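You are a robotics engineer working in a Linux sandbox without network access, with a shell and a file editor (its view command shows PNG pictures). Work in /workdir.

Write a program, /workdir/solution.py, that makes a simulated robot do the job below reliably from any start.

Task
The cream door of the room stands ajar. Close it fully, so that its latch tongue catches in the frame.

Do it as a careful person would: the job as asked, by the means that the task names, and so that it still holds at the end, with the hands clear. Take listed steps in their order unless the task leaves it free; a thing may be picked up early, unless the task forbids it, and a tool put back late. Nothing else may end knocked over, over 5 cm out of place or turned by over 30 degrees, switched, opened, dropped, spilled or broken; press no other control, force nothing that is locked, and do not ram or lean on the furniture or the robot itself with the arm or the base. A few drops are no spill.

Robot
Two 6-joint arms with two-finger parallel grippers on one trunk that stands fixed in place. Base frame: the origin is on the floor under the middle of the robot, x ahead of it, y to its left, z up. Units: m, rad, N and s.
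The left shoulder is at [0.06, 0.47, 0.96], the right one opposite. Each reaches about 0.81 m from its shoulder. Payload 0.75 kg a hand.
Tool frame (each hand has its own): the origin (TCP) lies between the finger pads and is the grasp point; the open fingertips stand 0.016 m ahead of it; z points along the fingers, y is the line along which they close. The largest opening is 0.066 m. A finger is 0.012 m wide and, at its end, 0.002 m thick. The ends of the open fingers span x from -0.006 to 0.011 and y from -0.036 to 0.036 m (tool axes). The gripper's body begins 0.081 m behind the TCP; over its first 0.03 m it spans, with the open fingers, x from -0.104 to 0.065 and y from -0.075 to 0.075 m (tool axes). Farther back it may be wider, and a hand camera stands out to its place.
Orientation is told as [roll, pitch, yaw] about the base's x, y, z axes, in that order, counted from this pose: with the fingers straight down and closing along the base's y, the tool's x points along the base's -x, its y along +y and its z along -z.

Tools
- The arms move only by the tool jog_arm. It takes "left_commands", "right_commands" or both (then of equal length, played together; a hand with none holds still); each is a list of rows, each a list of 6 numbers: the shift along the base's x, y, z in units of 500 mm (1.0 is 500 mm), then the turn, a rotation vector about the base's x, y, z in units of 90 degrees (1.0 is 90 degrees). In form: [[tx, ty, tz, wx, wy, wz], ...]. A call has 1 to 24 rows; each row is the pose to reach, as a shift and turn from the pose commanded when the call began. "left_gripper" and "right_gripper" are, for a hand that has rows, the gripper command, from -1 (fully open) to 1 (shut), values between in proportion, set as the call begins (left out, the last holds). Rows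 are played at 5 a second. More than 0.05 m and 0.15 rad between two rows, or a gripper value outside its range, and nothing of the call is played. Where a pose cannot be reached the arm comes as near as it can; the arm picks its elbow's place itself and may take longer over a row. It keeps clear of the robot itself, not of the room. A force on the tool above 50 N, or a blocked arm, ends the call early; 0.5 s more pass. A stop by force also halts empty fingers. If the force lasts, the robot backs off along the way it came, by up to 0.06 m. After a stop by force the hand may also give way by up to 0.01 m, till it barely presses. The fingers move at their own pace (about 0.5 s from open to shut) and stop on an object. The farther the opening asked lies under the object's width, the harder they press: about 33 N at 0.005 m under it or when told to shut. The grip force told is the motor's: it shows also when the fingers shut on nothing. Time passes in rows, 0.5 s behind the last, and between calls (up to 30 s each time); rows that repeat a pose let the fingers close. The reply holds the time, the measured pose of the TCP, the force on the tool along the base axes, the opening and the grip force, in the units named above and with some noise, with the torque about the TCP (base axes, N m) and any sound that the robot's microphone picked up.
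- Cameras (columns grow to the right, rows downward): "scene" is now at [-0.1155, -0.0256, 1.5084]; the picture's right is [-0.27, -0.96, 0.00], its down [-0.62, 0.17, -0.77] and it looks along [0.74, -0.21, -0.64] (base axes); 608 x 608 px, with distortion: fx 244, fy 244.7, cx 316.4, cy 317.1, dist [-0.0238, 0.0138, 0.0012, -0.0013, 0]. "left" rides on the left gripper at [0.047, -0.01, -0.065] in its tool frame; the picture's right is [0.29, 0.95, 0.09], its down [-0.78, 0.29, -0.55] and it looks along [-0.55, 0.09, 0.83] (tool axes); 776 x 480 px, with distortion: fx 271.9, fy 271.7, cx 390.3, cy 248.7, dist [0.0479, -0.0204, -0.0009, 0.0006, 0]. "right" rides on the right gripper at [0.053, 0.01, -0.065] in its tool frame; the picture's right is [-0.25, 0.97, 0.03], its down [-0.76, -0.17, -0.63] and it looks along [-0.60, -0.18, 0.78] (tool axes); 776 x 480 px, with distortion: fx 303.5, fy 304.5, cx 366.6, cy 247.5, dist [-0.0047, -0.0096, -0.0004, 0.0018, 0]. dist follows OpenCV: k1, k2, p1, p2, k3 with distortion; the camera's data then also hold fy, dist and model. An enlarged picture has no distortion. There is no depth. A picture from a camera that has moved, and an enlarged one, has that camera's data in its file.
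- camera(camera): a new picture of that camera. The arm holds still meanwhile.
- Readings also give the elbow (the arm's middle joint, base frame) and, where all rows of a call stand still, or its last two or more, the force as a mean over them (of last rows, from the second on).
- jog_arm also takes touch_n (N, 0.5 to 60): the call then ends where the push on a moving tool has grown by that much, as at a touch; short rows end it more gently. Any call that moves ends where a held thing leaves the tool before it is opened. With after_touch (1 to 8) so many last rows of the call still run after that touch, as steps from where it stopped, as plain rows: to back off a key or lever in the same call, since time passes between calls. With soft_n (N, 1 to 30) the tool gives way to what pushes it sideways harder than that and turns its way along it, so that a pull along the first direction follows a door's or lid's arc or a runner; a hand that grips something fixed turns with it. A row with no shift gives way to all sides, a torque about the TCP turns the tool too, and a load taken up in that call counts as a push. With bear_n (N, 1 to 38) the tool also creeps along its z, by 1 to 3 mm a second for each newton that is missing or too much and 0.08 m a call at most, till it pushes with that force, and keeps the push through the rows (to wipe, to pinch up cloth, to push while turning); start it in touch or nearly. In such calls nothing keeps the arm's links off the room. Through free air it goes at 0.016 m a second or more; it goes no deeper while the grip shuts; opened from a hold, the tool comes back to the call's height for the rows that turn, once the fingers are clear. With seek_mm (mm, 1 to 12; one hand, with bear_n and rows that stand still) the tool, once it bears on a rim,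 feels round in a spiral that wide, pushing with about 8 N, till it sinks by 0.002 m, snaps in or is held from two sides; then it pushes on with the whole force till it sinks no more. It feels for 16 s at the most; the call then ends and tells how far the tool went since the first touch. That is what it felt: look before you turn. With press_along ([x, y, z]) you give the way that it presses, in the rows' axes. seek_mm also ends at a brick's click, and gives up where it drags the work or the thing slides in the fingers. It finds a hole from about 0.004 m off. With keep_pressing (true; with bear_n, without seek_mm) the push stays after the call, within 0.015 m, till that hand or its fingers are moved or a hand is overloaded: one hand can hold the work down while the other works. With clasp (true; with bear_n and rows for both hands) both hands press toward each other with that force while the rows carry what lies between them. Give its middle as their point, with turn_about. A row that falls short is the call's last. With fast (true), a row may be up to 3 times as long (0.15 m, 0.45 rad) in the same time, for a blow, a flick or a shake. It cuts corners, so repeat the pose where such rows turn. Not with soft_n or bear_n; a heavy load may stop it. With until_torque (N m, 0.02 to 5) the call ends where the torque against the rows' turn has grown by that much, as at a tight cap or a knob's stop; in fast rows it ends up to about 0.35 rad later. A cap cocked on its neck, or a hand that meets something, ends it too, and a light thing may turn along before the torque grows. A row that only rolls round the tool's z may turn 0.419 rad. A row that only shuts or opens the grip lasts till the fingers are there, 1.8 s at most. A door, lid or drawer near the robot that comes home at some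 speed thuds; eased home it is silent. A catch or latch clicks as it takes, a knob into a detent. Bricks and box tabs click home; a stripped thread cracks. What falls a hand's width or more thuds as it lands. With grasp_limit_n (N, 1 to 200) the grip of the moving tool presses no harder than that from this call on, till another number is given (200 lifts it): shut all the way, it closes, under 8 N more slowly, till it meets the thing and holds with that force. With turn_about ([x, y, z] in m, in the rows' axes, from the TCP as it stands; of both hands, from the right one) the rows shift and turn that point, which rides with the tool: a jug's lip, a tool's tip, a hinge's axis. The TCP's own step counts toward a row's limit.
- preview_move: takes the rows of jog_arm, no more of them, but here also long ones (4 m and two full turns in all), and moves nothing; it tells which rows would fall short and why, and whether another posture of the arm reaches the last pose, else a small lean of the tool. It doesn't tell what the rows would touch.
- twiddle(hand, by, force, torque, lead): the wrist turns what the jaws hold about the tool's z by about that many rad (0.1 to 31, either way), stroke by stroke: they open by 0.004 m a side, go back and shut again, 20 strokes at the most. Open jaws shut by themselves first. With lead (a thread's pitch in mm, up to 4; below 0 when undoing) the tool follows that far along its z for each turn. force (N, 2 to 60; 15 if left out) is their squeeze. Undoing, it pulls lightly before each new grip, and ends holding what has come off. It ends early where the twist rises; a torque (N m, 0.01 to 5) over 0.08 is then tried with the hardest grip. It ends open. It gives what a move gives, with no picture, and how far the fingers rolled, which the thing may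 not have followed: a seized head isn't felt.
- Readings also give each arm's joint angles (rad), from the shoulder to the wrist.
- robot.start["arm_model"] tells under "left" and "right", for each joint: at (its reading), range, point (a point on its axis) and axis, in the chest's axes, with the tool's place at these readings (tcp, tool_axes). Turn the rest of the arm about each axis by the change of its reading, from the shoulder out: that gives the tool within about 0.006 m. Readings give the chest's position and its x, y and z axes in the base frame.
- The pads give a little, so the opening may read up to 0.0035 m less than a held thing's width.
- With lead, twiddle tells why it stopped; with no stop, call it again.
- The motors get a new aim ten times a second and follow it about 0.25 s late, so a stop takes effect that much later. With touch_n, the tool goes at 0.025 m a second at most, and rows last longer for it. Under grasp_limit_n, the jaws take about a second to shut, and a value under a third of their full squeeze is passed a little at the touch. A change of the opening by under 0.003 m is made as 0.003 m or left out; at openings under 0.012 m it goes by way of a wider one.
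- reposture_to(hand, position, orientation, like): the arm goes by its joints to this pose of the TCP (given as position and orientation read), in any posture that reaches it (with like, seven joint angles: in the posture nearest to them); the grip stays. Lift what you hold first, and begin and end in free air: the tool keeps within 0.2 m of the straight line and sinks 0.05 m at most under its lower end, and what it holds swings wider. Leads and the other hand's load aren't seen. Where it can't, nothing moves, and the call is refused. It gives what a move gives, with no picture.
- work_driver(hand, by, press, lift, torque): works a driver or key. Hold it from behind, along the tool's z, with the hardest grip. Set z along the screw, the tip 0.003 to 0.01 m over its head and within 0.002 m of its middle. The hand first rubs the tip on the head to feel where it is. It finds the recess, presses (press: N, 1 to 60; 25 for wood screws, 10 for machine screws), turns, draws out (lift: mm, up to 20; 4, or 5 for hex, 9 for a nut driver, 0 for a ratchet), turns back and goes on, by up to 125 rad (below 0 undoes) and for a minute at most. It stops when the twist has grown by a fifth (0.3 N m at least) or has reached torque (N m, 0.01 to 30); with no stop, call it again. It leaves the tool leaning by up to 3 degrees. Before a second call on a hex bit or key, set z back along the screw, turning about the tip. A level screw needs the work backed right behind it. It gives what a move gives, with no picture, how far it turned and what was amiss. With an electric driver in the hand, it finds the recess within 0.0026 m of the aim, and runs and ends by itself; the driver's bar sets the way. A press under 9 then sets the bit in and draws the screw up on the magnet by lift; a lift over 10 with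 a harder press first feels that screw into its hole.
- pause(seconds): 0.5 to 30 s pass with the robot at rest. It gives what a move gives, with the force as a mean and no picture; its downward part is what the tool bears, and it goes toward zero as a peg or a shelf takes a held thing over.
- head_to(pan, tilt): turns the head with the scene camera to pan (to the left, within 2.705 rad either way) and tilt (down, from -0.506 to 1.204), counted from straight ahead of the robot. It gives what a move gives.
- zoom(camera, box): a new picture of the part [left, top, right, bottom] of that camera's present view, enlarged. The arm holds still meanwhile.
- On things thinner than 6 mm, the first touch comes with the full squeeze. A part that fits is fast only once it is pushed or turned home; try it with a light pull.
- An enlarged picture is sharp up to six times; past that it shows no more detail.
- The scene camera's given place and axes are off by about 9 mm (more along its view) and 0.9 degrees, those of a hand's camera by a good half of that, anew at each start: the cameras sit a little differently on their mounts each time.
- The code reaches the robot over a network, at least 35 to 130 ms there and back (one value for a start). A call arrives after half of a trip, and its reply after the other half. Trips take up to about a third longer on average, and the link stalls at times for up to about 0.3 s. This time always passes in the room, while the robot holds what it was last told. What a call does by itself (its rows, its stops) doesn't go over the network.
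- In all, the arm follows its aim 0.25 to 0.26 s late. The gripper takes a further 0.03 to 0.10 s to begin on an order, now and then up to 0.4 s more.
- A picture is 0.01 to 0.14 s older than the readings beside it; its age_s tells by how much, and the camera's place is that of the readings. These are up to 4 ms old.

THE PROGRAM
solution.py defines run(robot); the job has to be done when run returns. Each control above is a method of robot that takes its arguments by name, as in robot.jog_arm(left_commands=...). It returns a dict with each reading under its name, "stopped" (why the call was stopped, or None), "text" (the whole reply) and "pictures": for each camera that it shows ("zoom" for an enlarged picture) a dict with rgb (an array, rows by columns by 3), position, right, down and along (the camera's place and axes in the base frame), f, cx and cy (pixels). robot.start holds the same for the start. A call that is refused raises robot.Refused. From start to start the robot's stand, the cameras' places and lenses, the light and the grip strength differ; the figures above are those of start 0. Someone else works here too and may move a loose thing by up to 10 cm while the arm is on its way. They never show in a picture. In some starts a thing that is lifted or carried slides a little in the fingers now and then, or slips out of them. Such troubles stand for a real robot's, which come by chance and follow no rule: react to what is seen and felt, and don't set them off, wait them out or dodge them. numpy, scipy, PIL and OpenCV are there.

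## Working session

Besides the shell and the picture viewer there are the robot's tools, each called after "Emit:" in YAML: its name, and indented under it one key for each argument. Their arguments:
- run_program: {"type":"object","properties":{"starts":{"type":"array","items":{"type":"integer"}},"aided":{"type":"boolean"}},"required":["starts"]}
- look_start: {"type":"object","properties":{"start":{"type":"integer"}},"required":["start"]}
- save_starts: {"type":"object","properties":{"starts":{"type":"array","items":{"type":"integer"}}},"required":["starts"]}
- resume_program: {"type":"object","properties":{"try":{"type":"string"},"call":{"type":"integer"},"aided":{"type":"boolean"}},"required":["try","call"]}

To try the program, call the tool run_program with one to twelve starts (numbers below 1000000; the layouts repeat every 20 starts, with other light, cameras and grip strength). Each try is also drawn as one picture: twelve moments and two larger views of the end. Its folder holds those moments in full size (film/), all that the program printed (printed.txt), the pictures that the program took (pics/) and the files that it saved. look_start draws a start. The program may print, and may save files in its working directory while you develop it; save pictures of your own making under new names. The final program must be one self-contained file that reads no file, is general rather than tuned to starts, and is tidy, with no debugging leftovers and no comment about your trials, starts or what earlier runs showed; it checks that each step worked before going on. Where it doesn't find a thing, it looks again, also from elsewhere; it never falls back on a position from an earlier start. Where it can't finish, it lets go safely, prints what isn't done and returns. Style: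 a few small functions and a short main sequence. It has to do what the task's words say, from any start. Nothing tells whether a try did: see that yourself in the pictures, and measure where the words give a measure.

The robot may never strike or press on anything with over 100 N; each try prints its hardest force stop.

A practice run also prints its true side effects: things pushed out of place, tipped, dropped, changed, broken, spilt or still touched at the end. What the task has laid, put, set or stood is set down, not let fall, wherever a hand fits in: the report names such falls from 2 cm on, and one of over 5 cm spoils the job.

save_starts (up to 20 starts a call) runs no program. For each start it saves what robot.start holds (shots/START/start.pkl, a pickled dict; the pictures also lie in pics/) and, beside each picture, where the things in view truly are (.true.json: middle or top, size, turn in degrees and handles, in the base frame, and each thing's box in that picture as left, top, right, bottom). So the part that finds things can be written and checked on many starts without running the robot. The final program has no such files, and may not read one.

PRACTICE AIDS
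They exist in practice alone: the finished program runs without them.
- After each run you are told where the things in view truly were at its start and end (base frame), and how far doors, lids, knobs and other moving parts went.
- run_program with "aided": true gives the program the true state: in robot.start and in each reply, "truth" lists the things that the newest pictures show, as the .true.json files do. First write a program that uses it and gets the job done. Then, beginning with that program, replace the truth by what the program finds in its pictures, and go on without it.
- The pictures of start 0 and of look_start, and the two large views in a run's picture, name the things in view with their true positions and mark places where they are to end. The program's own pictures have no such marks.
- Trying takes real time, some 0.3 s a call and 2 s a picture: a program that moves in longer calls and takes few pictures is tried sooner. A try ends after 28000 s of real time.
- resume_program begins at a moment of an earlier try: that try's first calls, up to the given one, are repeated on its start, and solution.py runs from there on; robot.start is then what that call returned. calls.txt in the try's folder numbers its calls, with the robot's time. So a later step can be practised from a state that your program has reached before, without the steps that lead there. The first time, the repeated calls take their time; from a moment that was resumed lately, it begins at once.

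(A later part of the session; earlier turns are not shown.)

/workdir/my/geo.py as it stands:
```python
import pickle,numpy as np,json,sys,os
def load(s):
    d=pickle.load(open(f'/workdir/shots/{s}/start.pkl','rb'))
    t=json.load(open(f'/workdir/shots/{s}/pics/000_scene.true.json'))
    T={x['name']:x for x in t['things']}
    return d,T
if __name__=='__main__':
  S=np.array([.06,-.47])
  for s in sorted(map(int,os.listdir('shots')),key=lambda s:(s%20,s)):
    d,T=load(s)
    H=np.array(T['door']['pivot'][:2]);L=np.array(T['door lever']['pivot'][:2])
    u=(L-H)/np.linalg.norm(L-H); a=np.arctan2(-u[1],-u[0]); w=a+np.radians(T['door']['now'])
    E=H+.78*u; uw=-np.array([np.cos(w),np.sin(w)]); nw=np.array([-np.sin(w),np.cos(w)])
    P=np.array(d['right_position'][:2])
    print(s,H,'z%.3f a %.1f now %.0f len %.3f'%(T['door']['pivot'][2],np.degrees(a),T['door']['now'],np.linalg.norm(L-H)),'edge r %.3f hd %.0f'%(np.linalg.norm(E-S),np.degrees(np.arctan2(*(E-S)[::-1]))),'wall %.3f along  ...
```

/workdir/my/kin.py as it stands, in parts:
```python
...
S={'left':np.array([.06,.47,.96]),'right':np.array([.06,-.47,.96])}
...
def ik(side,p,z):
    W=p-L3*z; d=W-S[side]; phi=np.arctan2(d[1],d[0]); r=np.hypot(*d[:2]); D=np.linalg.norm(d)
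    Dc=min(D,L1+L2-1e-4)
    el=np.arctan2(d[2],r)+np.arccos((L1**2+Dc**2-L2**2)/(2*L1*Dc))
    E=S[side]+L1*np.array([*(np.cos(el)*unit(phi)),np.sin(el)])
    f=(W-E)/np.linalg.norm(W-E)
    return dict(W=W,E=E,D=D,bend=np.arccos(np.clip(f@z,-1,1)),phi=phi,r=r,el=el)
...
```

```bash
cd /workdir; cat > solution.py <<'E'
"""Close the door that stands ajar and press it home until its latch clicks.

The leaf opens toward the robot and swings shut from left to right, so the left
fingertips start it and the right fingertips finish. The head camera locates the
leaf from its free edge against the dark doorway and from its foot on the floor.
"""
from collections import namedtuple

import cv2
import numpy as np
from scipy.spatial.transform import Rotation

LEAF_WIDTH, LEAF_THICKNESS, FLOOR_GAP = 0.783, 0.042, 0.01
PUSH_RADIUS = LEAF_WIDTH - 0.075        # from the hinge
PUSH_HEIGHT = 1.14                      # a hand's width above a door lever
PUSH_FORCES = (10, 15, 20, 24, 28, 32, 35, 38)

SHOULDER = {"left": np.array([0.06, 0.47, 0.96]), "right": np.array([0.06, -0.47, 0.96])}
WRIST_TO_TCP, TCP_TO_TIP = 0.2, 0.016
WRIST_REACH, WRIST_BEND = 0.585, 2.05   # a little inside the joints' limits
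FINGERS_DOWN = Rotation.from_matrix(np.diag([-1.0, 1.0, -1.0]))
HEAD_VIEWS = ((-0.2, 0.6), (0.0, 0.75), (-0.45, 0.7), (-0.2, 0.45))

Edge = namedtuple("Edge", "normal rays")
Pose = namedtuple("Pose", "position turn")
Door = namedtuple("Door", "hinge angle")    # angle: from the free edge to the hinge, grows as it shuts


class Unfinished(Exception):
    """A step did not work and cannot be made good."""


def unit(angle):
    return np.array([np.cos(angle), np.sin(angle)])


def outward(angle):
    """Normal of the face that a leaf at this angle turns to the room."""
    return unit(angle + np.pi / 2)


def heading(vector):
    return np.arctan2(vector[1], vector[0])


# ---------------------------------------------------------------- seeing

def edge_rays(picture, sign):
    """Sight lines to where the picture gets lighter (+1) or darker (-1) toward the right."""
    grey = cv2.GaussianBlur(picture["rgb"].mean(axis=2), (0, 0), 1.2)
    slope = sign * np.gradient(grey, axis=1)
    before, here, after = slope[:, :-2], slope[:, 1:-1], slope[:, 2:]
    peak = (here > before) & (here >= after) & (here > 2 + 0.06 * grey[:, 1:-1])
    if not peak.any():
        return np.empty((0, 3))
    rows, cols = np.nonzero(peak)
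    cols = cols + 1 + 0.5 * (before - after)[peak] / (before - 2 * here + after)[peak]
    lens = np.array([[picture["f"], 0, picture["cx"]], [0, picture["fy"], picture["cy"]], [0, 0, 1]])
    flat = cv2.undistortPoints(np.column_stack([cols, rows])[:, None], lens, np.array(picture["dist"]))
    rays = flat[:, 0] @ [picture["right"], picture["down"]] + picture["along"]
    return rays / np.linalg.norm(rays, axis=1, keepdims=True)


def straight_edges(picture, sign):
    """The longest straight edges, each as a plane through the camera."""
    rays, edges = edge_rays(picture, sign), []
    rng, slack = np.random.default_rng(0), 0.8 / picture["f"]
    while len(rays) > 35 and len(edges) < 12:
        normals = np.cross(*rays[rng.integers(len(rays), size=(2, 2000))])
        size = np.linalg.norm(normals, axis=1)
        normals = normals[size > 0.01] / size[size > 0.01, None]
        normal = normals[np.argmax((abs(rays @ normals.T) < slack).sum(axis=0))]
        for _ in range(3):
            on_edge = rays[abs(rays @ normal) < slack]
            normal = np.linalg.eigh(on_edge.T @ on_edge)[1][:, 0]
        if len(on_edge) < 35:
            break
        edges.append(Edge(normal, on_edge))
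        rays = rays[abs(rays @ normal) > 2 * slack]
    return edges


def uprights(edges):
    return [edge for edge in edges if abs(edge.normal[2]) < 0.06 and len(edge.rays) > 120]


def levelling(edges):
    """The turn that takes out the camera's tilt error, judged by the room's upright edges."""
    normals = np.array([edge.normal * len(edge.rays) ** 1.5 for edge in uprights(edges)])
    up = np.linalg.eigh(normals.T @ normals)[1][:, 0]
    return Rotation.from_rotvec(np.cross(up * np.sign(up[2]), [0, 0, 1]))


def leaf_from(side, foot, eye, level):
    """The door with this far side of its free edge and this foot; None if they make no leaf."""
    sight = unit(heading(level.apply(side.rays).sum(axis=0)))
    normal = level.apply(foot.normal * np.sign(foot.normal[1]))
    angle, drop = heading(normal) - np.pi / 2, eye[2] - FLOOR_GAP
    distance, slant = -drop * normal[2] / np.hypot(*normal[:2]), -sight @ outward(angle)
    if distance < 0.07 or slant < 0.15:
        return None
    corner = sight * (distance + LEAF_THICKNESS) / slant + LEAF_THICKNESS * outward(angle)
    rays = level.apply(foot.rays)
    rays = rays[rays[:, 2] < -0.5]
    along = np.sort((rays[:, :2] * drop / -rays[:, 2:] - corner) @ unit(angle))
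    stretch = max(np.split(along, np.flatnonzero(np.diff(along) > 0.04) + 1), key=len)
    if len(stretch) < 30 or abs(stretch[-1] - LEAF_WIDTH) > 0.08:
        return None
    return Door(eye[:2] + corner + LEAF_WIDTH * unit(angle), angle)


def open_door_in(picture):
    """The door, if the picture shows it with a dark gap between leaf and frame."""
    darker, lighter = straight_edges(picture, -1), straight_edges(picture, 1)
    jambs = [heading(edge.rays.sum(axis=0)) for edge in uprights(lighter)]
    sides = [edge for edge in uprights(darker)
             if any(0.02 < heading(edge.rays.sum(axis=0)) - jamb < 0.7 for jamb in jambs)]
    if not sides:
        return None
    level = levelling(darker + lighter)
    doors = [leaf_from(side, foot, picture["position"], level) for side in sides for foot in lighter]
    return min(filter(None, doors), key=lambda door: np.linalg.norm(door.hinge), default=None)


def look(robot, view=HEAD_VIEWS[0]):
    robot.head_to(pan=view[0], tilt=view[1])
    return open_door_in(robot.camera(camera="scene")["pictures"]["scene"])


def find_door(robot):
    for view in HEAD_VIEWS:
        door = look(robot, view)
        if door:
            return door
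    return None


# ---------------------------------------------------------------- poses

def pointing(bearing, dip):
    """Fingers toward this bearing and this far below level."""
    return Rotation.from_euler("yz", [dip - np.pi / 2, bearing]) * FINGERS_DOWN


def tucked(side, radius, bearing, yaw):
    """Fingers down, at this radius and bearing from the shoulder."""
    return Pose(np.append(SHOULDER[side][:2] + radius * unit(bearing), 1.13), pointing(yaw, np.pi / 2))


REST = {"left": tucked("left", 0.25, -0.7, -0.7), "right": tucked("right", 0.27, 1.6, -0.5)}


def at_face(door, standoff, turn):
    """Fingertips this far in front of the spot where the leaf is pushed."""
    tip = door.hinge - PUSH_RADIUS * unit(door.angle) + standoff * outward(door.angle)
    return Pose(np.append(tip, PUSH_HEIGHT) - turn.apply([0, 0, TCP_TO_TIP]), turn)


def reachable(side, pose):
    fingers = pose.turn.apply([0, 0, 1])
    wrist = pose.position - WRIST_TO_TCP * fingers - SHOULDER[side]
    return np.linalg.norm(wrist) < WRIST_REACH and abs(heading(wrist) - heading(fingers)) < WRIST_BEND


def left_pose(door, standoff):
    """The left hand at the leaf, in line with its arm."""
    spot = at_face(door, standoff, FINGERS_DOWN).position
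    return at_face(door, standoff, pointing(heading(spot - SHOULDER["left"]), 0.35))


def right_pose(door, standoff):
    """The right hand at the leaf, as square to it as the arm allows; None if out of reach."""
    poses = (at_face(door, standoff, pointing(door.angle - np.pi / 2 + slant, 0))
             for slant in np.radians(np.arange(0, 46, 3)))
    return next((pose for pose in poses if reachable("right", pose)), None)


# ---------------------------------------------------------------- moving

class Arm:
    """One arm, with the pose that it was last sent to (aim) and the one it reports (pose)."""

    def __init__(self, robot, side):
        self.robot, self.side = robot, side
        self.aim = self.pose = self.pose_in(robot.start)

    def pose_in(self, reply):
        return Pose(np.array(reply[f"{self.side}_position"]),
                    Rotation.from_euler("xyz", reply[f"{self.side}_orientation"]) * FINGERS_DOWN)

    def play(self, poses, **options):
        """One call through these poses with the fingers shut."""
        rows = [np.append((pose.position - self.aim.position) / 0.5,
                          (pose.turn * self.aim.turn.inv()).as_rotvec() / (np.pi / 2)).tolist()
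                for pose in poses]
        reply = self.robot.jog_arm(**{f"{self.side}_commands": rows, f"{self.side}_gripper": 1}, **options)
        self.pose = self.pose_in(reply)
        cut_short = reply["stopped"] or "out of reach" in reply["text"]
        self.aim = self.pose if cut_short else poses[-1]
        return reply

    def move(self, waypoints, step=0.025):
        """Go through the waypoints, a step a row, and check that the hand arrives."""
        poses = []
        for start, end in zip([self.aim, *waypoints], waypoints):
            shift, turn = end.position - start.position, (end.turn * start.turn.inv()).as_rotvec()
            count = int(max(np.linalg.norm(shift) / step, np.linalg.norm(turn) / 0.12)) + 1
            poses += [Pose(start.position + part * shift, Rotation.from_rotvec(part * turn) * start.turn)
                      for part in np.arange(1, count + 1) / count]
        for first in range(0, len(poses), 24):
            batch = poses[first:first + 24]
            stopped = self.play(batch)["stopped"]
            if stopped or np.linalg.norm(self.pose.position - batch[-1].position) > 0.05:
                raise Unfinished(f"the {self.side} hand did not arrive ({stopped or 'it fell short'})")

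    def press(self, direction, force, turn):
        """Creep along the direction, pushing with this force at most, while taking up the turn."""
        start = self.aim
        change = (turn * start.turn.inv()).as_rotvec()
        poses = [Pose(start.position, Rotation.from_rotvec(part * change) * start.turn)
                 for part in np.linspace(0.1, 1, 10)]
        reply = self.play(poses, bear_n=force, press_along=[*direction.tolist(), 0])
        self.aim = Pose(self.pose.position, self.aim.turn)
        return reply


def leave_sweep(right, door):
    """Bring the right hand out of the gap and round the free edge to the room's side."""
    shoulder = SHOULDER["right"][:2]
    edge = door.hinge - LEAF_WIDTH * unit(door.angle) - LEAF_THICKNESS * outward(door.angle) - shoulder
    radius = np.clip(np.linalg.norm(edge) - 0.16, 0.11, 0.22)
    bearing = heading(right.pose.position[:2] - shoulder)
    arc = zip(np.linspace(bearing, 1.2, 4), np.linspace(0, -0.5, 4))
    right.move([tucked("right", radius, *stage) for stage in arc] + [REST["right"]], step=0.015)


def swing_over(left, door):
    """Push the leaf toward the right arm, as far as the left one reaches."""
    arc = [left_pose(Door(door.hinge, door.angle + swing), 0) for swing in np.arange(0, 0.22, 0.01)]
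    arc = [pose for pose in arc if reachable("left", pose)]
    if arc:
        before = left_pose(door, 0.1)
        left.move([before])
        try:
            left.move(arc, step=0.008)
        finally:
            left.move([before, REST["left"]])


def press_until_click(right, hinge):
    """Follow the leaf round its hinge, pushing harder only where it stops giving way."""
    for force in PUSH_FORCES:
        for _ in range(8):
            start = right.pose.position
            door = Door(hinge, heading(hinge - start[:2]) + TCP_TO_TIP / PUSH_RADIUS)
            pose = right_pose(door, 0) or right.aim
            reply = right.press(-outward(door.angle + 0.03), force, pose.turn)
            if "click" in reply.get("heard", ""):
                return True
            if reply["stopped"]:
                return False
            if np.linalg.norm(right.pose.position - start) < 0.015:
                break
    return False


def push_home(right, door):
    """Shut the leaf with the right fingertips and take them away; tells whether the latch clicked."""
    before = right_pose(door, 0.05)
    approach = Pose(before.position - np.append(0.1 * unit(door.angle), 0), before.turn)
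    right.move([approach, before], step=0.02)
    try:
        return press_until_click(right, door.hinge)
    finally:
        right.move([before, approach, REST["right"]], step=0.02)


def close_door(robot):
    left, right = Arm(robot, "left"), Arm(robot, "right")
    left.move([REST["left"]])
    door = find_door(robot)
    if not door:
        raise Unfinished("no open door was seen")
    leave_sweep(right, door)
    for _ in range(3):
        swing_over(left, door)
        door = find_door(robot) or door
        if right_pose(door, 0.05) and push_home(right, door) and not look(robot):
            return
    raise Unfinished("its latch was not heard to catch")


def run(robot):
    try:
        close_door(robot)
        print("The door is shut: its latch clicked and no gap shows.")
    except (Unfinished, robot.Refused) as reason:
        print(f"Closing the door is not done: {reason}.")
E
cat > my/fake.py <<'E'
import sys; sys.path.insert(0,'/workdir')
import numpy as np, solution as sol
from scipy.spatial.transform import Rotation as Rot
from kin import *
def hand_pts():
    P=[]
    for z in np.linspace(-.08,.016,6): P.append([0,0,z,.002+(.016-z)*.35])
    for y in np.linspace(-.075,.075,7):
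        for x in(-.025,.025):
            for z in(-.081,-.12): P.append([x,y,z,0])
    for y in(-.022,.022):
        for z in(-.081,-.125): P.append([-.104,y,z,0]);P.append([-.06,y,z,0])
    P.append([.053,0,-.065,.018])
    return np.array(P)
HP=hand_pts()
def box(q,lo,hi):
    d=np.maximum(np.array(lo)-q,q-np.array(hi)); return np.linalg.norm(np.maximum(d,0),axis=1)+np.minimum(d.max(1),0)
class Fake:
    class Refused(Exception): pass
    def __init__(s,n):
        s.start,_=load(n); s.H,s.a,s.w=door(n); s.log={}; s.phase='park'
        s.P={k:(np.array(s.start[k+'_position']),Rot.from_euler('xyz',s.start[k+'_orientation'])*sol.FINGERS_DOWN) for k in S}
    def rec(s,k,v,f=min): s.log[k]=f(s.log.get(k,v),v)
    def loc(s,X,a): return np.c_[-(X[:,:2]-s.H)@unit(a),(X[:,:2]-s.H)@unit(a+np.pi/2),X[:,2]]
    def set(s,side,p,R):
        s.P[side]=(p,R); z=R.apply([0,0,1]); k=ik(side,p,z)
        tip=p+.016*z; q=s.loc(tip[None],s.a)[0]
        if q[0]<.783 and -.03<q[1]<0: s.a+=-q[1]/q[0]
        X=np.vstack([p+R.apply(HP[:,:3]),np.linspace(k['W'],k['E'],8),np.linspace(k['E'],S[side],5),[k['W']+.05*z]]); r=np.r_[HP[:,3],[.05,.05,.05,.03,.03,.05,.06,.07],[.07,.06,.03,.03,.06],.04]
        q=s.loc(X,s.a); d=box(q,[0,-.042,0],[.783,0,2])-r
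        s.rec(side[0]+' '+s.phase,(d if s.phase in('park','sweep') else d[6:]).min())
        if s.phase=='home' and q[5,0]>.76: s.rec('tip',d[:6].min())
        s.rec('lever',(box(q,[.59,-.11,1.005],[.74,.07,1.04])-r).min())
        q=s.loc(X,s.w); s.rec('wall',(box(q,[.785,-.15,0],[3,.02,2])-r).min())
        s.rec(side[0]+'D',k['D'],max); s.rec(side[0]+'bend',k['bend'],max if side=='right' else min)
    def jog_arm(s,**kw):
        side='left' if 'left_commands' in kw else 'right'; rows=np.array(kw[side+'_commands']); p,R=s.P[side]; rep=dict(stopped=None,text=''); c=np.zeros(3)
        for row in rows:
            if 'bear_n' in kw and s.a<s.w-(.026 if kw['bear_n']<24 else 0): c=c+.006*np.array(kw['press_along'])
            s.set(side,p+row[:3]*.5+c,Rot.from_rotvec(row[3:]*np.pi/2)*R)
        if s.a>=s.w and 'bear_n' in kw:
            rep['heard']='click'; s.log['slant']=np.degrees(sol.heading(s.P[side][1].apply([0,0,1]))-s.w)+90; s.log['rad']=np.linalg.norm(s.P[side][0][:2]-s.H)
        for k in S: rep[k+'_position']=s.P[k][0]; rep[k+'_orientation']=(s.P[k][1]*sol.FINGERS_DOWN.inv()).as_euler('xyz')
        return rep
def wrap(name,ph):
    f=getattr(sol,name)
    def g(arm,*a):
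        arm.robot.phase=ph
        if ph=='home': arm.robot.log['over']=np.degrees(arm.robot.w-arm.robot.a)
        return f(arm,*a)
    setattr(sol,name,g)
wrap('leave_sweep','sweep');wrap('swing_over','push');wrap('push_home','home')
err=np.zeros(2)
sol.look=lambda r,view=None: sol.Door(r.H+err,r.a) if r.w-r.a>.1 else None
import warnings,io,contextlib; warnings.simplefilter('ignore')
if __name__=='__main__':
  if len(sys.argv)>1: err[:]=[float(x) for x in sys.argv[1:3]]
  L=[]
  for n in range(40):
    r=Fake(n); o=io.StringIO()
    with contextlib.redirect_stdout(o): sol.run(r)
    L.append(r.log)
    if n in(0,3,7,10,12,32,19,18) or 'not' in o.getvalue(): print(n,' '.join('%s %.3f'%kv for kv in r.log.items()),o.getvalue() if 'not' in o.getvalue() else '')
  for k in L[0]:
    v=np.array([l.get(k,np.nan) for l in L]); print(k,'%.3f (%d) .. %.3f (%d)'%(np.nanmin(v),np.nanargmin(v),np.nanmax(v),np.nanargmax(v)),end=' | ')
E
python3 my/fake.py
```

```text
0 l park 0.080 lever 0.029 wall 0.058 lD 0.580 lbend 0.180 r sweep 0.026 rD 0.578 rbend 2.072 l push 0.048 over 16.406 r home 0.058 tip 0.048 slant -1.083 rad 0.713 
3 l park 0.108 lever 0.029 wall 0.055 lD 0.580 lbend 0.177 r sweep 0.115 rD 0.584 rbend 1.900 l push 0.046 over 15.260 r home 0.049 tip 0.048 slant 1.690 rad 0.716 
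7 l park 0.057 lever 0.029 wall 0.056 lD 0.573 lbend 0.176 r sweep 0.058 rD 0.579 rbend 1.925 l push 0.048 over 12.968 r home 0.055 tip 0.048 slant -1.463 rad 0.715 
10 l park 0.120 lever 0.029 wall 0.049 lD 0.582 lbend 0.179 r sweep 0.083 rD 0.579 rbend 1.869 l push 0.043 over 15.260 r home 0.043 tip 0.048 slant 7.780 rad 0.718 
12 l park 0.411 lever 0.029 wall 0.055 lD 0.583 lbend 0.248 r sweep 0.050 rD 0.476 rbend 2.227 l push 0.054 over 23.854 r home 0.040 tip 0.048 slant -1.169 rad 0.717 
18 l park 0.114 lever 0.029 wall 0.057 lD 0.581 lbend 0.178 r sweep 0.094 rD 0.578 rbend 1.946 l push 0.050 over 15.833 r home 0.057 tip 0.048 slant -1.461 rad 0.714 
19 l park 0.326 lever 0.029 wall 0.057 lD 0.581 lbend 0.193 r sweep 0.079 rD 0.563 rbend 2.186 l push 0.047 over 18.697 r home 0.057 tip 0.048 slant -1.440 rad 0.713 
32 l park 0.411 lever 0.029 wall -0.000 lD 0.583 lbend 0.248 r sweep 0.050 rD 0.476 rbend 2.227 l push 0.054 over 23.854 r home 0.040 tip 0.048 slant -1.169 rad 0.717 
l park 0.054 (33) .. 0.411 (12) | lever 0.029 (5) .. 0.030 (13) | wall -0.000 (32) .. 0.060 (13) | lD 0.573 (27) .. 0.585 (11) | lbend 0.176 (33) .. 0.248 (12) | r sweep 0.020 (13) .. 0.123 (30) | rD 0.476 (12) .. 0.584 (3) | rbend 1.869 (10) .. 2.227 (12) | l push 0.043 (30) .. 0.054 (32) | over 12.968 (6) .. 23.854 (12) | r home 0.040 (12) .. 0.062 (13) | tip 0.048 (38) .. 0.048 (26) | slant -1.463 (7) .. 7.780 (10) | rad 0.711 (13) .. 0.718 (10) | 
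```

```bash
cd /workdir; python3 - <<'E'
s=open('solution.py').read()
s=s.replace('''PUSH_RADIUS = LEAF_WIDTH - 0.075        # from the hinge
PUSH_HEIGHT = 1.14                      # a hand's width above a door lever
''','''PUSH_RADIUS = LEAF_WIDTH - 0.08         # from the hinge
WRIST_HEIGHT = {"left": 1.205, "right": 1.17}   # keeps the hand well above a door lever
''')
s=s.replace('''def at_face(door, standoff, turn):
    """Fingertips this far in front of the spot where the leaf is pushed."""
    tip = door.hinge - PUSH_RADIUS * unit(door.angle) + standoff * outward(door.angle)
    return Pose(np.append(tip, PUSH_HEIGHT) - turn.apply([0, 0, TCP_TO_TIP]), turn)
''','''def push_spot(side, door, standoff):
    """The point this far in front of where that hand pushes the leaf."""
    spot = door.hinge - PUSH_RADIUS * unit(door.angle) + standoff * outward(door.angle)
    return np.append(spot, PUSH_HEIGHT[side])


def tips_at(spot, turn):
    return Pose(spot - turn.apply([0, 0, TCP_TO_TIP]), turn)
''')
s=s.replace('WRIST_HEIGHT = {"left": 1.205, "right": 1.17} ','PUSH_HEIGHT = {"left": 1.135, "right": 1.17}  ')
s=s.replace('''    spot = at_face(door, standoff, FINGERS_DOWN).position
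    return at_face(door, standoff, pointing(heading(spot - SHOULDER["left"]), 0.35))
''','''    spot = push_spot("left", door, standoff)
    return tips_at(spot, pointing(heading(spot - SHOULDER["left"]), 0.35))
''')
s=s.replace('''    poses = (at_face(door, standoff, pointing(door.angle - np.pi / 2 + slant, 0))
''','''    spot = push_spot("right", door, standoff)
    poses = (tips_at(spot, pointing(door.angle - np.pi / 2 + slant, 0))
''')
s=s.replace('''    approach = Pose(before.position - np.append(0.1 * unit(door.angle), 0), before.turn)
''','''    approach = Pose(before.position - np.append(0.12 * unit(door.angle), 0), pointing(-0.3, 0.6))
''')
open('solution.py','w').write(s)
s=open('my/fake.py').read()
s=s.replace("    def rec(s,k,v,f=min): s.log","    def rec(s,k,v,f=min):\n        if s.phase=='sweep' and k in('wall','r sweep'): s.__dict__.setdefault('tr',{}).setdefault(k,[]).append(round(float(v),3))\n        s.log")
s=s.replace("    L.append(r.log)\n","    L.append(r.log)\n    if n in (0,13,12,32): print({k:v[:10] for k,v in r.tr.items()})\n")
open('my/fake.py','w').write(s)
E
python3 my/fake.py
```

```text
{'r sweep': [0.026, 0.038, 0.052, 0.066, 0.079, 0.093, 0.107, 0.121, 0.135, 0.149], 'wall': [0.146, 0.145, 0.143, 0.142, 0.14, 0.139, 0.138, 0.136, 0.135, 0.134]}
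0 l park 0.080 lever 0.058 wall 0.064 lD 0.584 lbend 0.163 r sweep 0.026 rD 0.585 rbend 1.905 l push 0.048 over 15.833 r home 0.057 tip 0.050 slant -1.373 rad 0.708 
3 l park 0.108 lever 0.058 wall 0.053 lD 0.584 lbend 0.161 r sweep 0.115 rD 0.582 rbend 1.865 l push 0.046 over 14.687 r home 0.048 tip 0.049 slant 7.905 rad 0.712 
7 l park 0.057 lever 0.058 wall 0.060 lD 0.570 lbend 0.159 r sweep 0.058 rD 0.582 rbend 1.872 l push 0.048 over 12.968 r home 0.053 tip 0.049 slant 1.639 rad 0.711 
10 l park 0.120 lever 0.057 wall 0.048 lD 0.580 lbend 0.163 r sweep 0.083 rD 0.583 rbend 1.866 l push 0.042 over 15.260 r home 0.040 tip 0.048 slant 13.914 rad 0.713 
{'r sweep': [0.052, 0.054, 0.055, 0.058, 0.065, 0.072, 0.074, 0.078, 0.085, 0.093], 'wall': [0.066, 0.07, 0.075, 0.079, 0.084, 0.086, 0.086, 0.089, 0.093, 0.098]}
12 l park 0.411 lever 0.059 wall 0.057 lD 0.581 lbend 0.233 r sweep 0.050 rD 0.479 rbend 2.037 l push 0.054 over 23.854 r home 0.040 tip 0.050 slant -1.012 rad 0.712 
{'r sweep': [0.02, 0.029, 0.041, 0.054, 0.068, 0.081, 0.095, 0.108, 0.122, 0.136], 'wall': [0.135, 0.132, 0.131, 0.131, 0.131, 0.13, 0.13, 0.13, 0.129, 0.129]}
18 l park 0.114 lever 0.058 wall 0.063 lD 0.579 lbend 0.161 r sweep 0.094 rD 0.582 rbend 1.871 l push 0.050 over 15.833 r home 0.055 tip 0.049 slant -1.345 rad 0.710 
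19 l park 0.326 lever 0.058 wall 0.064 lD 0.580 lbend 0.178 r sweep 0.079 rD 0.576 rbend 2.032 l push 0.047 over 18.697 r home 0.057 tip 0.051 slant -1.320 rad 0.708 
{'r sweep': [0.119, 0.117, 0.115, 0.113, 0.111, 0.109, 0.108, 0.109, 0.112, 0.113], 'wall': [0.011, -0.0, 0.004, 0.012, 0.02, 0.027, 0.035, 0.042, 0.043, 0.049]}
32 l park 0.411 lever 0.059 wall -0.000 lD 0.581 lbend 0.233 r sweep 0.050 rD 0.479 rbend 2.037 l push 0.054 over 23.854 r home 0.040 tip 0.050 slant -1.012 rad 0.712 
l park 0.054 (33) .. 0.411 (12) | lever 0.057 (10) .. 0.059 (12) | wall -0.000 (32) .. 0.066 (13) | lD 0.570 (7) .. 0.584 (16) | lbend 0.159 (26) .. 0.233 (12) | r sweep 0.020 (13) .. 0.123 (30) | rD 0.479 (12) .. 0.585 (0) | rbend 1.865 (3) .. 2.037 (32) | l push 0.042 (10) .. 0.054 (32) | over 12.968 (7) .. 23.854 (12) | r home 0.040 (12) .. 0.061 (13) | tip 0.048 (10) .. 0.051 (19) | slant -1.441 (33) .. 13.914 (10) | rad 0.706 (13) .. 0.713 (10) | 
```

```bash
cd /workdir; python3 - <<'E'
s=open('solution.py').read()
s=s.replace('''    bearing = heading(right.pose.position[:2] - shoulder)
''','''    bearing = 0.3 * heading(right.pose.position[:2] - shoulder) + 0.7 * heading(edge)
''')
open('solution.py','w').write(s)
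E
python3 my/fake.py | grep -E "^\{|^l park"; cp solution.py my/clean.py
cat > my/dbg.txt <<'E'


_run, _look = run, look
class Spy:
    def __init__(s, r): s.r = r; s.start = r.start; s.Refused = r.Refused
    def head_to(s, **k): return s.r.head_to(**k)
    def camera(s, **k):
        s.last = s.r.camera(**k); return s.last
    def jog_arm(s, **k):
        rep = s.r.jog_arm(**k); d = 'left' if 'left_commands' in k else 'right'
        print(d[0], k.get('bear_n', ''), np.round(rep[d + '_position'], 3).tolist(), 'F', np.round(rep[d + '_contact_force']).astype(int).tolist(), rep['t'], *[(a, v) for a, v in rep.items() if a not in s.start and 'allow' not in a and 'mean' not in a])
        return rep
def look(robot, view=HEAD_VIEWS[0]):
    d = _look(robot, view)
    print('look', d and (d.hinge.round(3).tolist(), round(float(np.degrees(d.angle)), 1)))
    return d
def run(robot): _run(Spy(robot))
E
cat my/clean.py my/dbg.txt > solution.py
```

```text
{'r sweep': [0.026, 0.039, 0.052, 0.066, 0.08, 0.094, 0.108, 0.122, 0.135, 0.149], 'wall': [0.146, 0.145, 0.143, 0.142, 0.14, 0.139, 0.137, 0.136, 0.134, 0.132]}
{'r sweep': [0.048, 0.046, 0.044, 0.044, 0.048, 0.049, 0.048, 0.049, 0.055, 0.063], 'wall': [0.069, 0.077, 0.085, 0.093, 0.101, 0.109, 0.112, 0.117, 0.124, 0.132]}
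{'r sweep': [0.019, 0.028, 0.04, 0.053, 0.066, 0.08, 0.094, 0.108, 0.121, 0.135], 'wall': [0.136, 0.135, 0.135, 0.136, 0.137, 0.138, 0.139, 0.14, 0.141, 0.142]}
{'r sweep': [0.115, 0.109, 0.103, 0.096, 0.09, 0.084, 0.078, 0.076, 0.076, 0.071], 'wall': [0.014, 0.006, 0.015, 0.026, 0.038, 0.049, 0.06, 0.072, 0.081, 0.089]}
l park 0.054 (33) .. 0.411 (12) | lever 0.057 (10) .. 0.059 (12) | wall 0.006 (32) .. 0.066 (13) | lD 0.570 (7) .. 0.584 (16) | lbend 0.159 (26) .. 0.233 (12) | r sweep 0.019 (13) .. 0.123 (30) | rD 0.479 (12) .. 0.585 (0) | rbend 1.865 (3) .. 2.037 (32) | l push 0.042 (10) .. 0.054 (32) | over 12.968 (7) .. 23.854 (12) | r home 0.040 (12) .. 0.061 (13) | tip 0.048 (10) .. 0.051 (19) | slant -1.441 (33) .. 13.914 (10) | rad 0.706 (13) .. 0.713 (10) | 
```

Emit:
run_program:
  starts: [0,10,32]

```text
start 0: the program ran to its end; ended at 22 s after 21 calls; force stops 0; side effects: none; picture: runs/006_start0/film.png
truly, at the start (base frame, m): door middle [0.705, 0.033, 1.0], turned to 25.0 degrees (shut 0.0, open 100.0); door lever middle [0.431, -0.058, 1.022], turned to -0.0 degrees (shut 0.0, open 40.0)
truly, at the end (base frame, m): door middle [0.705, 0.033, 1.0], turned to 25.0 degrees (shut 0.0, open 100.0); door lever middle [0.431, -0.058, 1.022], turned to -0.0 degrees (shut 0.0, open 40.0)
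truly, parts that move: door turns from 0 (shut) to 100 (open) degrees: 25 at the start, 25 to 25 on the way, 25 at the end; door lever turns from 0 (shut) to 40 (open) degrees: -0 at the start, -0 to -0 on the way, -0 at the end
l  [0.254, 0.307, 1.133] F [7, -8, 6] 2.8
look None
look ([1.683, 0.749], 43.0)
r  [0.107, -0.245, 1.134] F [-1, -10, -8] 10.9
r  [0.053, -0.204, 1.132] F [1, -10, -8] 12.5
look ([1.68, 0.754], 43.5)
look None
look None
look None
look None
look None
look ([1.68, 0.749], 43.1)
Closing the door is not done: its latch was not heard to catch.

start 10: the program ran to its end; ended at 29 s after 29 calls; force stops 0; side effects: none; picture: runs/006_start10/film.png
truly, at the start (base frame, m): door middle [0.782, 0.118, 1.003], turned to 25.0 degrees (shut 0.0, open 100.0); door lever middle [0.512, 0.017, 1.025], turned to -0.0 degrees (shut 0.0, open 40.0)
truly, at the end (base frame, m): door middle [0.782, 0.118, 1.003], turned to 25.0 degrees (shut 0.0, open 100.0); door lever middle [0.512, 0.017, 1.025], turned to -0.0 degrees (shut 0.0, open 40.0)
truly, parts that move: door turns from 0 (shut) to 100 (open) degrees: 25 at the start, 25 to 25 on the way, 25 at the end; door lever turns from 0 (shut) to 40 (open) degrees: -0 at the start, -0 to -0 on the way, -0 at the end
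l  [0.255, 0.306, 1.132] F [9, -9, 7] 2.2
look None
look None
look None
look ([1.722, 0.912], 46.0)
r  [0.141, -0.264, 1.133] F [4, 7, 5] 13.6
r  [0.053, -0.204, 1.133] F [1, -11, -9] 15.8
look None
look None
look None
look None
look None
look None
look None
look None
look ([1.721, 0.912], 46.1)
Closing the door is not done: its latch was not heard to catch.

start 32: the program ran to its end; ended at 79 s after 36 calls; force stops 0; side effects: none; picture: runs/006_start32/film.png
truly, at the start (base frame, m): door middle [0.59, -0.152, 0.996], turned to 25.0 degrees (shut 0.0, open 100.0); door lever middle [0.31, -0.222, 1.018], turned to -0.0 degrees (shut 0.0, open 40.0)
truly, at the end (base frame, m): door middle [0.675, -0.299, 0.996], turned to -0.0 degrees (shut 0.0, open 100.0)
truly, parts that move: door turns from 0 (shut) to 100 (open) degrees: 25 at the start, -0 to 25 on the way, -0 at the end; door lever turns from 0 (shut) to 40 (open) degrees: -0 at the start, -0 to -0 on the way, -0 at the end
l  [0.256, 0.306, 1.128] F [10, -7, 7] 2.4
look None
look None
look ([0.965, -0.02], 14.7)
r  [0.083, -0.316, 1.131] F [1, -7, -8] 12.4
r  [0.053, -0.204, 1.13] F [2, -10, -7] 14.6
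l  [0.254, -0.086, 1.133] F [-3, 15, -3] 18.4
l  [0.286, -0.204, 1.134] F [-8, 26, -9] 22.2
l  [0.252, 0.304, 1.128] F [10, -9, 7] 27.0
look None
look None
look ([0.965, -0.02], 15.7)
r  [0.258, -0.155, 1.169] F [-1, -12, -3] 35.4
r 10 [0.27, -0.188, 1.163] F [-1, 17, 0] 38.0
r 10 [0.282, -0.228, 1.165] F [1, 16, 1] 40.5
r 10 [0.294, -0.261, 1.166] F [1, 15, 0] 43.1
r 10 [0.311, -0.295, 1.166] F [4, 14, -1] 45.7
r 10 [0.323, -0.322, 1.166] F [3, 14, 0] 48.3
r 10 [0.34, -0.355, 1.166] F [2, 10, -2] 50.9
r 10 [0.358, -0.39, 1.166] F [-3, 0, -4] 53.5
r 10 [0.376, -0.41, 1.166] F [6, 12, 0] 56.1
r 15 [0.396, -0.437, 1.166] F [8, 11, 0] 58.7
r 15 [0.412, -0.457, 1.165] F [-9, 18, -1] 61.3
r 15 [0.412, -0.457, 1.165] F [-9, 18, -1] 63.9
r 20 [0.413, -0.459, 1.165] F [-15, 19, -2] 66.5
r 24 [0.42, -0.469, 1.166] F [-23, 18, -3] 69.1 ('heard', 'click, thud')
r  [0.166, -0.184, 1.167] F [2, 2, -6] 74.5
r  [0.055, -0.203, 1.132] F [-1, 12, 8] 77.1
look None
The door is shut: its latch clicked and no gap shows.
```

```bash
cd /workdir; cat > my/t2.py <<'E'
import sys,json,glob,cv2,numpy as np
import clean as sol
def pic(f):
    p=json.load(open(f[:-4]+'.json')); p={k:(np.array(v) if isinstance(v,list) else v) for k,v in p.items()}; p['rgb']=cv2.imread(f)[:,:,::-1]; return p
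def draw(p,k=2):
    im=cv2.resize(p['rgb'][:,:,::-1],None,fx=k,fy=k); rng=np.random.default_rng(1)
    K=np.array([[p['f'],0,p['cx']],[0,p['fy'],p['cy']],[0,0,1]]); R=np.array([p['right'],p['down'],p['along']])
    for s in(-1,1):
        for e in sol.straight_edges(p,s):
            c=(255,int(rng.integers(255)),0) if s<0 else (0,int(rng.integers(255)),255)
            for u in cv2.projectPoints(e.rays@R.T,np.zeros(3),np.zeros(3),K,p['dist'])[0][:,0]: cv2.circle(im,tuple(((u+.5)*k).astype(int).tolist()),1,c,-1)
    return im
if __name__=='__main__':
    src=open('my/clean.py').read().replace('    if len(stretch) < 30','    print("  ",round(np.degrees(heading(sight))),round(np.degrees(angle),1),len(along),len(stretch),stretch[[0,-1]].round(2) if len(stretch) else 0,along[[0,-1]].round(2) if len(along) else 0)\n    if len(stretch) < 30')
    ns={}; exec(src,ns)
    ims=[]
    for f in [sorted(glob.glob(f'runs/006_start{s}/pics/*scene.png'))[1] for s in (0,10)]:
        p=pic(f); print(f,p['position']); print(ns['open_door_in'](p)); ims.append(draw(p)[200:1100,150:1000])
    cv2.imwrite('my/a.png',np.hstack(ims))
E
python3 my/t2.py
```

```text
runs/006_start0/pics/003_scene.png [-0.1101 -0.0198  1.5174]
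   -13 18.2 65 65 [0.21 0.68] [0.21 0.68]
   -13 43.4 51 28 [0.68 1.16] [-1.11  1.54]
   9 18.2 65 65 [-0.95 -0.47] [-0.95 -0.47]
   9 43.4 51 28 [0.1  0.58] [-1.69  0.96]
   25 43.4 51 28 [-0.98 -0.49] [-2.77 -0.11]
None
runs/006_start10/pics/003_scene.png [-0.1101 -0.0196  1.5175]
   -2 21.1 73 73 [0.12 0.66] [0.12 0.66]
   -2 46.0 48 30 [0.61 1.21] [-0.43  1.46]
   14 46.0 48 30 [0.1 0.7] [-0.94  0.95]
   28 46.0 48 30 [-1.  -0.4] [-2.04 -0.15]
None
```

View /workdir/my/a.png

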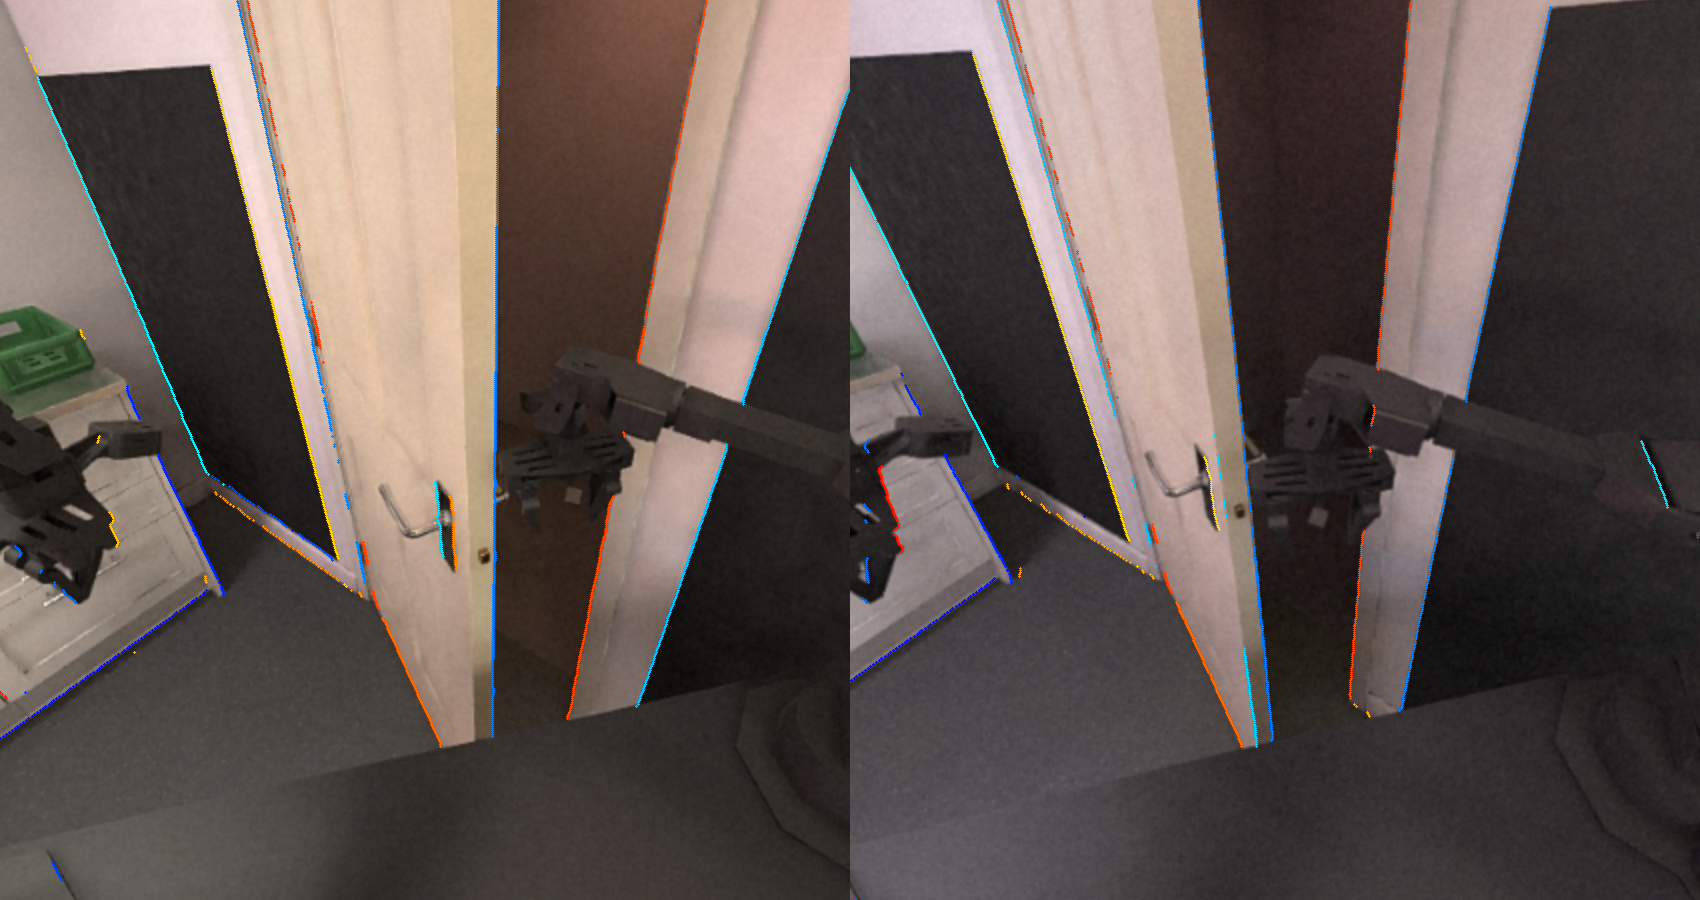

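```bash
cd /workdir; python3 - <<'E'
s=open('my/clean.py').read()
s=s.replace('''    """Sight lines to where the picture gets lighter (+1) or darker (-1) toward the right."""
''','''    """Sight lines to where the picture steps lighter (+1) or darker (-1) toward the right."""
''')
s=s.replace('''    before, here, after = slope[:, :-2], slope[:, 1:-1], slope[:, 2:]
    peak = (here > before) & (here >= after) & (here > 2 + 0.06 * grey[:, 1:-1])
''','''    step = sign * (grey[:, 10:] - grey[:, :-10])     # thin lines make none
    before, here, after, shade = slope[:, 4:-6], slope[:, 5:-5], slope[:, 6:-4], grey[:, 5:-5]
    peak = (here > before) & (here >= after) & (here > 2 + 0.05 * shade) & (step > 0.25 * shade)
''')
s=s.replace("cols = cols + 1 + 0.5","cols = cols + 5 + 0.5")
s=s.replace('''    if len(stretch) < 30 or abs(stretch[-1] - LEAF_WIDTH) > 0.08:
''','''    if len(stretch) < 25 or not -0.2 < stretch[-1] - LEAF_WIDTH < 0.1 or np.linalg.norm(corner) > 0.9:
''')
open('my/clean.py','w').write(s)
E
cat > my/t3.py <<'E'
import sys,glob,re,os,numpy as np
from t2 import pic; from kin import door,unit,load
src=open('my/clean.py').read().replace('    if len(stretch) < 25','    LOG.append((round(np.degrees(heading(sight))),round(np.degrees(angle)),len(stretch),*(stretch[[0,-1]].round(2).tolist() if len(stretch) else [0,0]),round(float(np.linalg.norm(corner)),2),len(side.rays)))\n    if len(stretch) < 25')
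ns={'LOG':[]}; exec(src,ns)
items=[(f'shot{s}',int(s),load(int(s))[0]['pictures']['scene']) for s in sorted(os.listdir('shots'),key=int)] if 'shots' in sys.argv else []
for g in sys.argv[1:]:
  for f in sorted(glob.glob(f'runs/{g}_start*/pics/*scene.png')):
    if '/000_' not in f: items.append((f[5:].replace('/pics',''),int(re.search(r'start(\d+)',f)[1]),pic(f)))
R=[];other=set()
for n,s,p in items:
    H,a,w=door(s%20); ns['LOG'].clear(); d=ns['open_door_in'](p); L=[l for l in ns['LOG'] if l[5]<1.0]
    if d is None: print(n,None,L); continue
    e=d.hinge-H; ee=d.hinge-.783*unit(d.angle)-H
    m=min(L,key=lambda l:abs(l[1]-np.degrees(d.angle))+abs(l[4]-.78))
    other|={(l[4],l[5]) for l in L if l is not m and l[2]>=25}
    R.append([np.linalg.norm(e),np.linalg.norm(ee)-.783,np.degrees(w-d.angle),*m[2:]])
    if R[-1][0]>.035: print(n,np.round(R[-1],3),L)
np.set_printoptions(suppress=True,precision=3); R=np.array(R); print(len(R),'hinge err, radial err, open, n, from, to, range, side n');print(R.min(0));print(R.mean(0));print(R.max(0)); print(sorted(other)[:12])
E
python3 my/t3.py shots 006
```

```text
shot12 None [(-31, 38, 10, -1.57, -1.43, 0.7, 368)]
006_start10/018_scene.png None [(1, 21, 23, 0.52, 0.77, 0.54, 442)]
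006_start32/019_scene.png None [(19, 45, 7, 1.46, 1.56, 0.8, 265)]
006_start32/047_scene.png None []
65 hinge err, radial err, open, n, from, to, range, side n
[  0.002  -0.026  23.602  31.      0.1     0.59    0.37  343.   ]
[  0.014  -0.004  25.144  78.123   0.213   0.767   0.463 444.662]
[  0.032   0.019  26.445 113.      0.45    0.81    0.54  539.   ]
[(1.05, 0.85), (1.08, 0.94), (1.09, 0.93), (1.11, 0.93), (1.13, 0.93), (1.16, 0.81), (1.18, 0.77), (1.21, 0.82), (1.21, 0.93), (1.25, 0.81), (1.29, 0.69), (1.33, 0.88)]
```

```bash
cd /workdir; cat > my/t4.py <<'E'
from t2 import *; from geo import load
ps=[load(12)[0]['pictures']['scene'],pic('runs/006_start10/pics/018_scene.png'),pic('runs/006_start32/pics/019_scene.png')]
c=[(215,370),(250,440),(260,420)]
cv2.imwrite('my/a.png',np.vstack([np.hstack([f(p)[4*(y-60):4*(y+60),4*(x-60):4*(x+60)] for p,(x,y) in zip(ps,c)]) for f in (lambda p:draw(p,4),lambda p:cv2.resize(p['rgb'][:,:,::-1],None,fx=4,fy=4))]))
E
python3 my/t4.py
```

```text
(no output)
```

View /workdir/my/a.png

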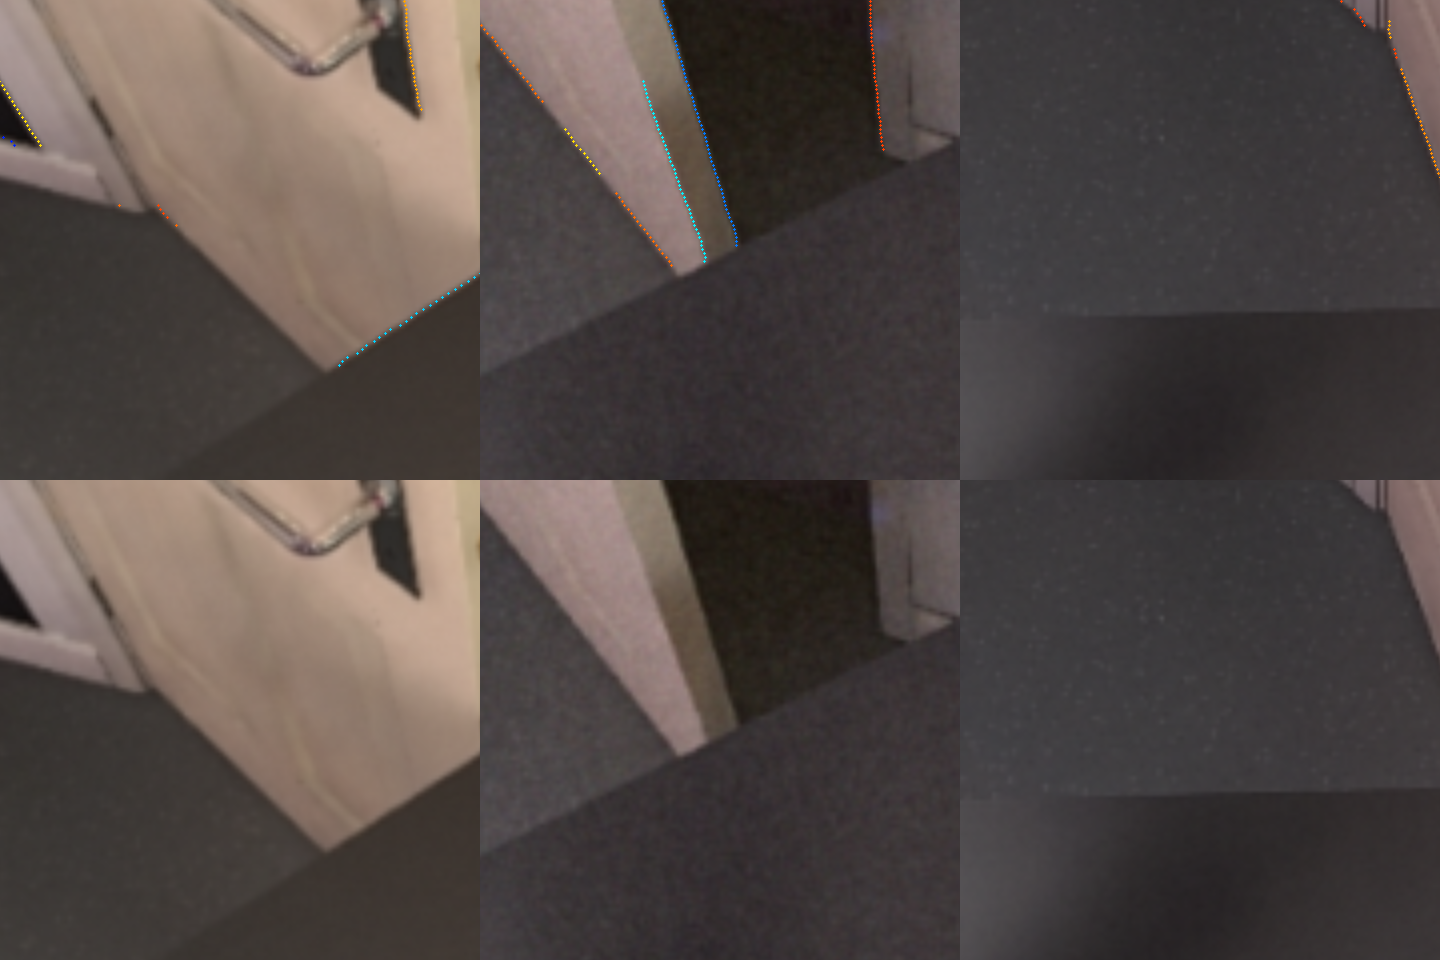

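Emit:
save_starts:
  starts: [52,72,92,112,132,152,172,192,50,70,59,79,57,51,71,53,47,42,44,58]

```text
shots/52: start.pkl, pics/000_scene.true.json, pics/000_right.true.json, pics/000_left.true.json
shots/72: start.pkl, pics/000_scene.true.json, pics/000_right.true.json, pics/000_left.true.json
shots/92: start.pkl, pics/000_scene.true.json, pics/000_right.true.json, pics/000_left.true.json
shots/112: start.pkl, pics/000_scene.true.json, pics/000_right.true.json, pics/000_left.true.json
shots/132: start.pkl, pics/000_scene.true.json, pics/000_right.true.json, pics/000_left.true.json
shots/152: start.pkl, pics/000_scene.true.json, pics/000_right.true.json, pics/000_left.true.json
shots/172: start.pkl, pics/000_scene.true.json, pics/000_right.true.json, pics/000_left.true.json
shots/192: start.pkl, pics/000_scene.true.json, pics/000_right.true.json, pics/000_left.true.json
shots/50: start.pkl, pics/000_scene.true.json, pics/000_right.true.json, pics/000_left.true.json
shots/70: start.pkl, pics/000_scene.true.json, pics/000_right.true.json, pics/000_left.true.json
shots/59: start.pkl, pics/000_scene.true.json, pics/000_right.true.json, pics/000_left.true.json
shots/79: start.pkl, pics/000_scene.true.json, pics/000_right.true.json, pics/000_left.true.json
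shots/57: start.pkl, pics/000_scene.true.json, pics/000_right.true.json, pics/000_left.true.json
shots/51: start.pkl, pics/000_scene.true.json, pics/000_right.true.json, pics/000_left.true.json
shots/71: start.pkl, pics/000_scene.true.json, pics/000_right.true.json, pics/000_left.true.json
shots/53: start.pkl, pics/000_scene.true.json, pics/000_right.true.json, pics/000_left.true.json
shots/47: start.pkl, pics/000_scene.true.json, pics/000_right.true.json, pics/000_left.true.json
shots/42: start.pkl, pics/000_scene.true.json, pics/000_right.true.json, pics/000_left.true.json
shots/44: start.pkl, pics/000_scene.true.json, pics/000_right.true.json, pics/000_left.true.json
shots/58: start.pkl, pics/000_scene.true.json, pics/000_right.true.json, pics/000_left.true.json
```

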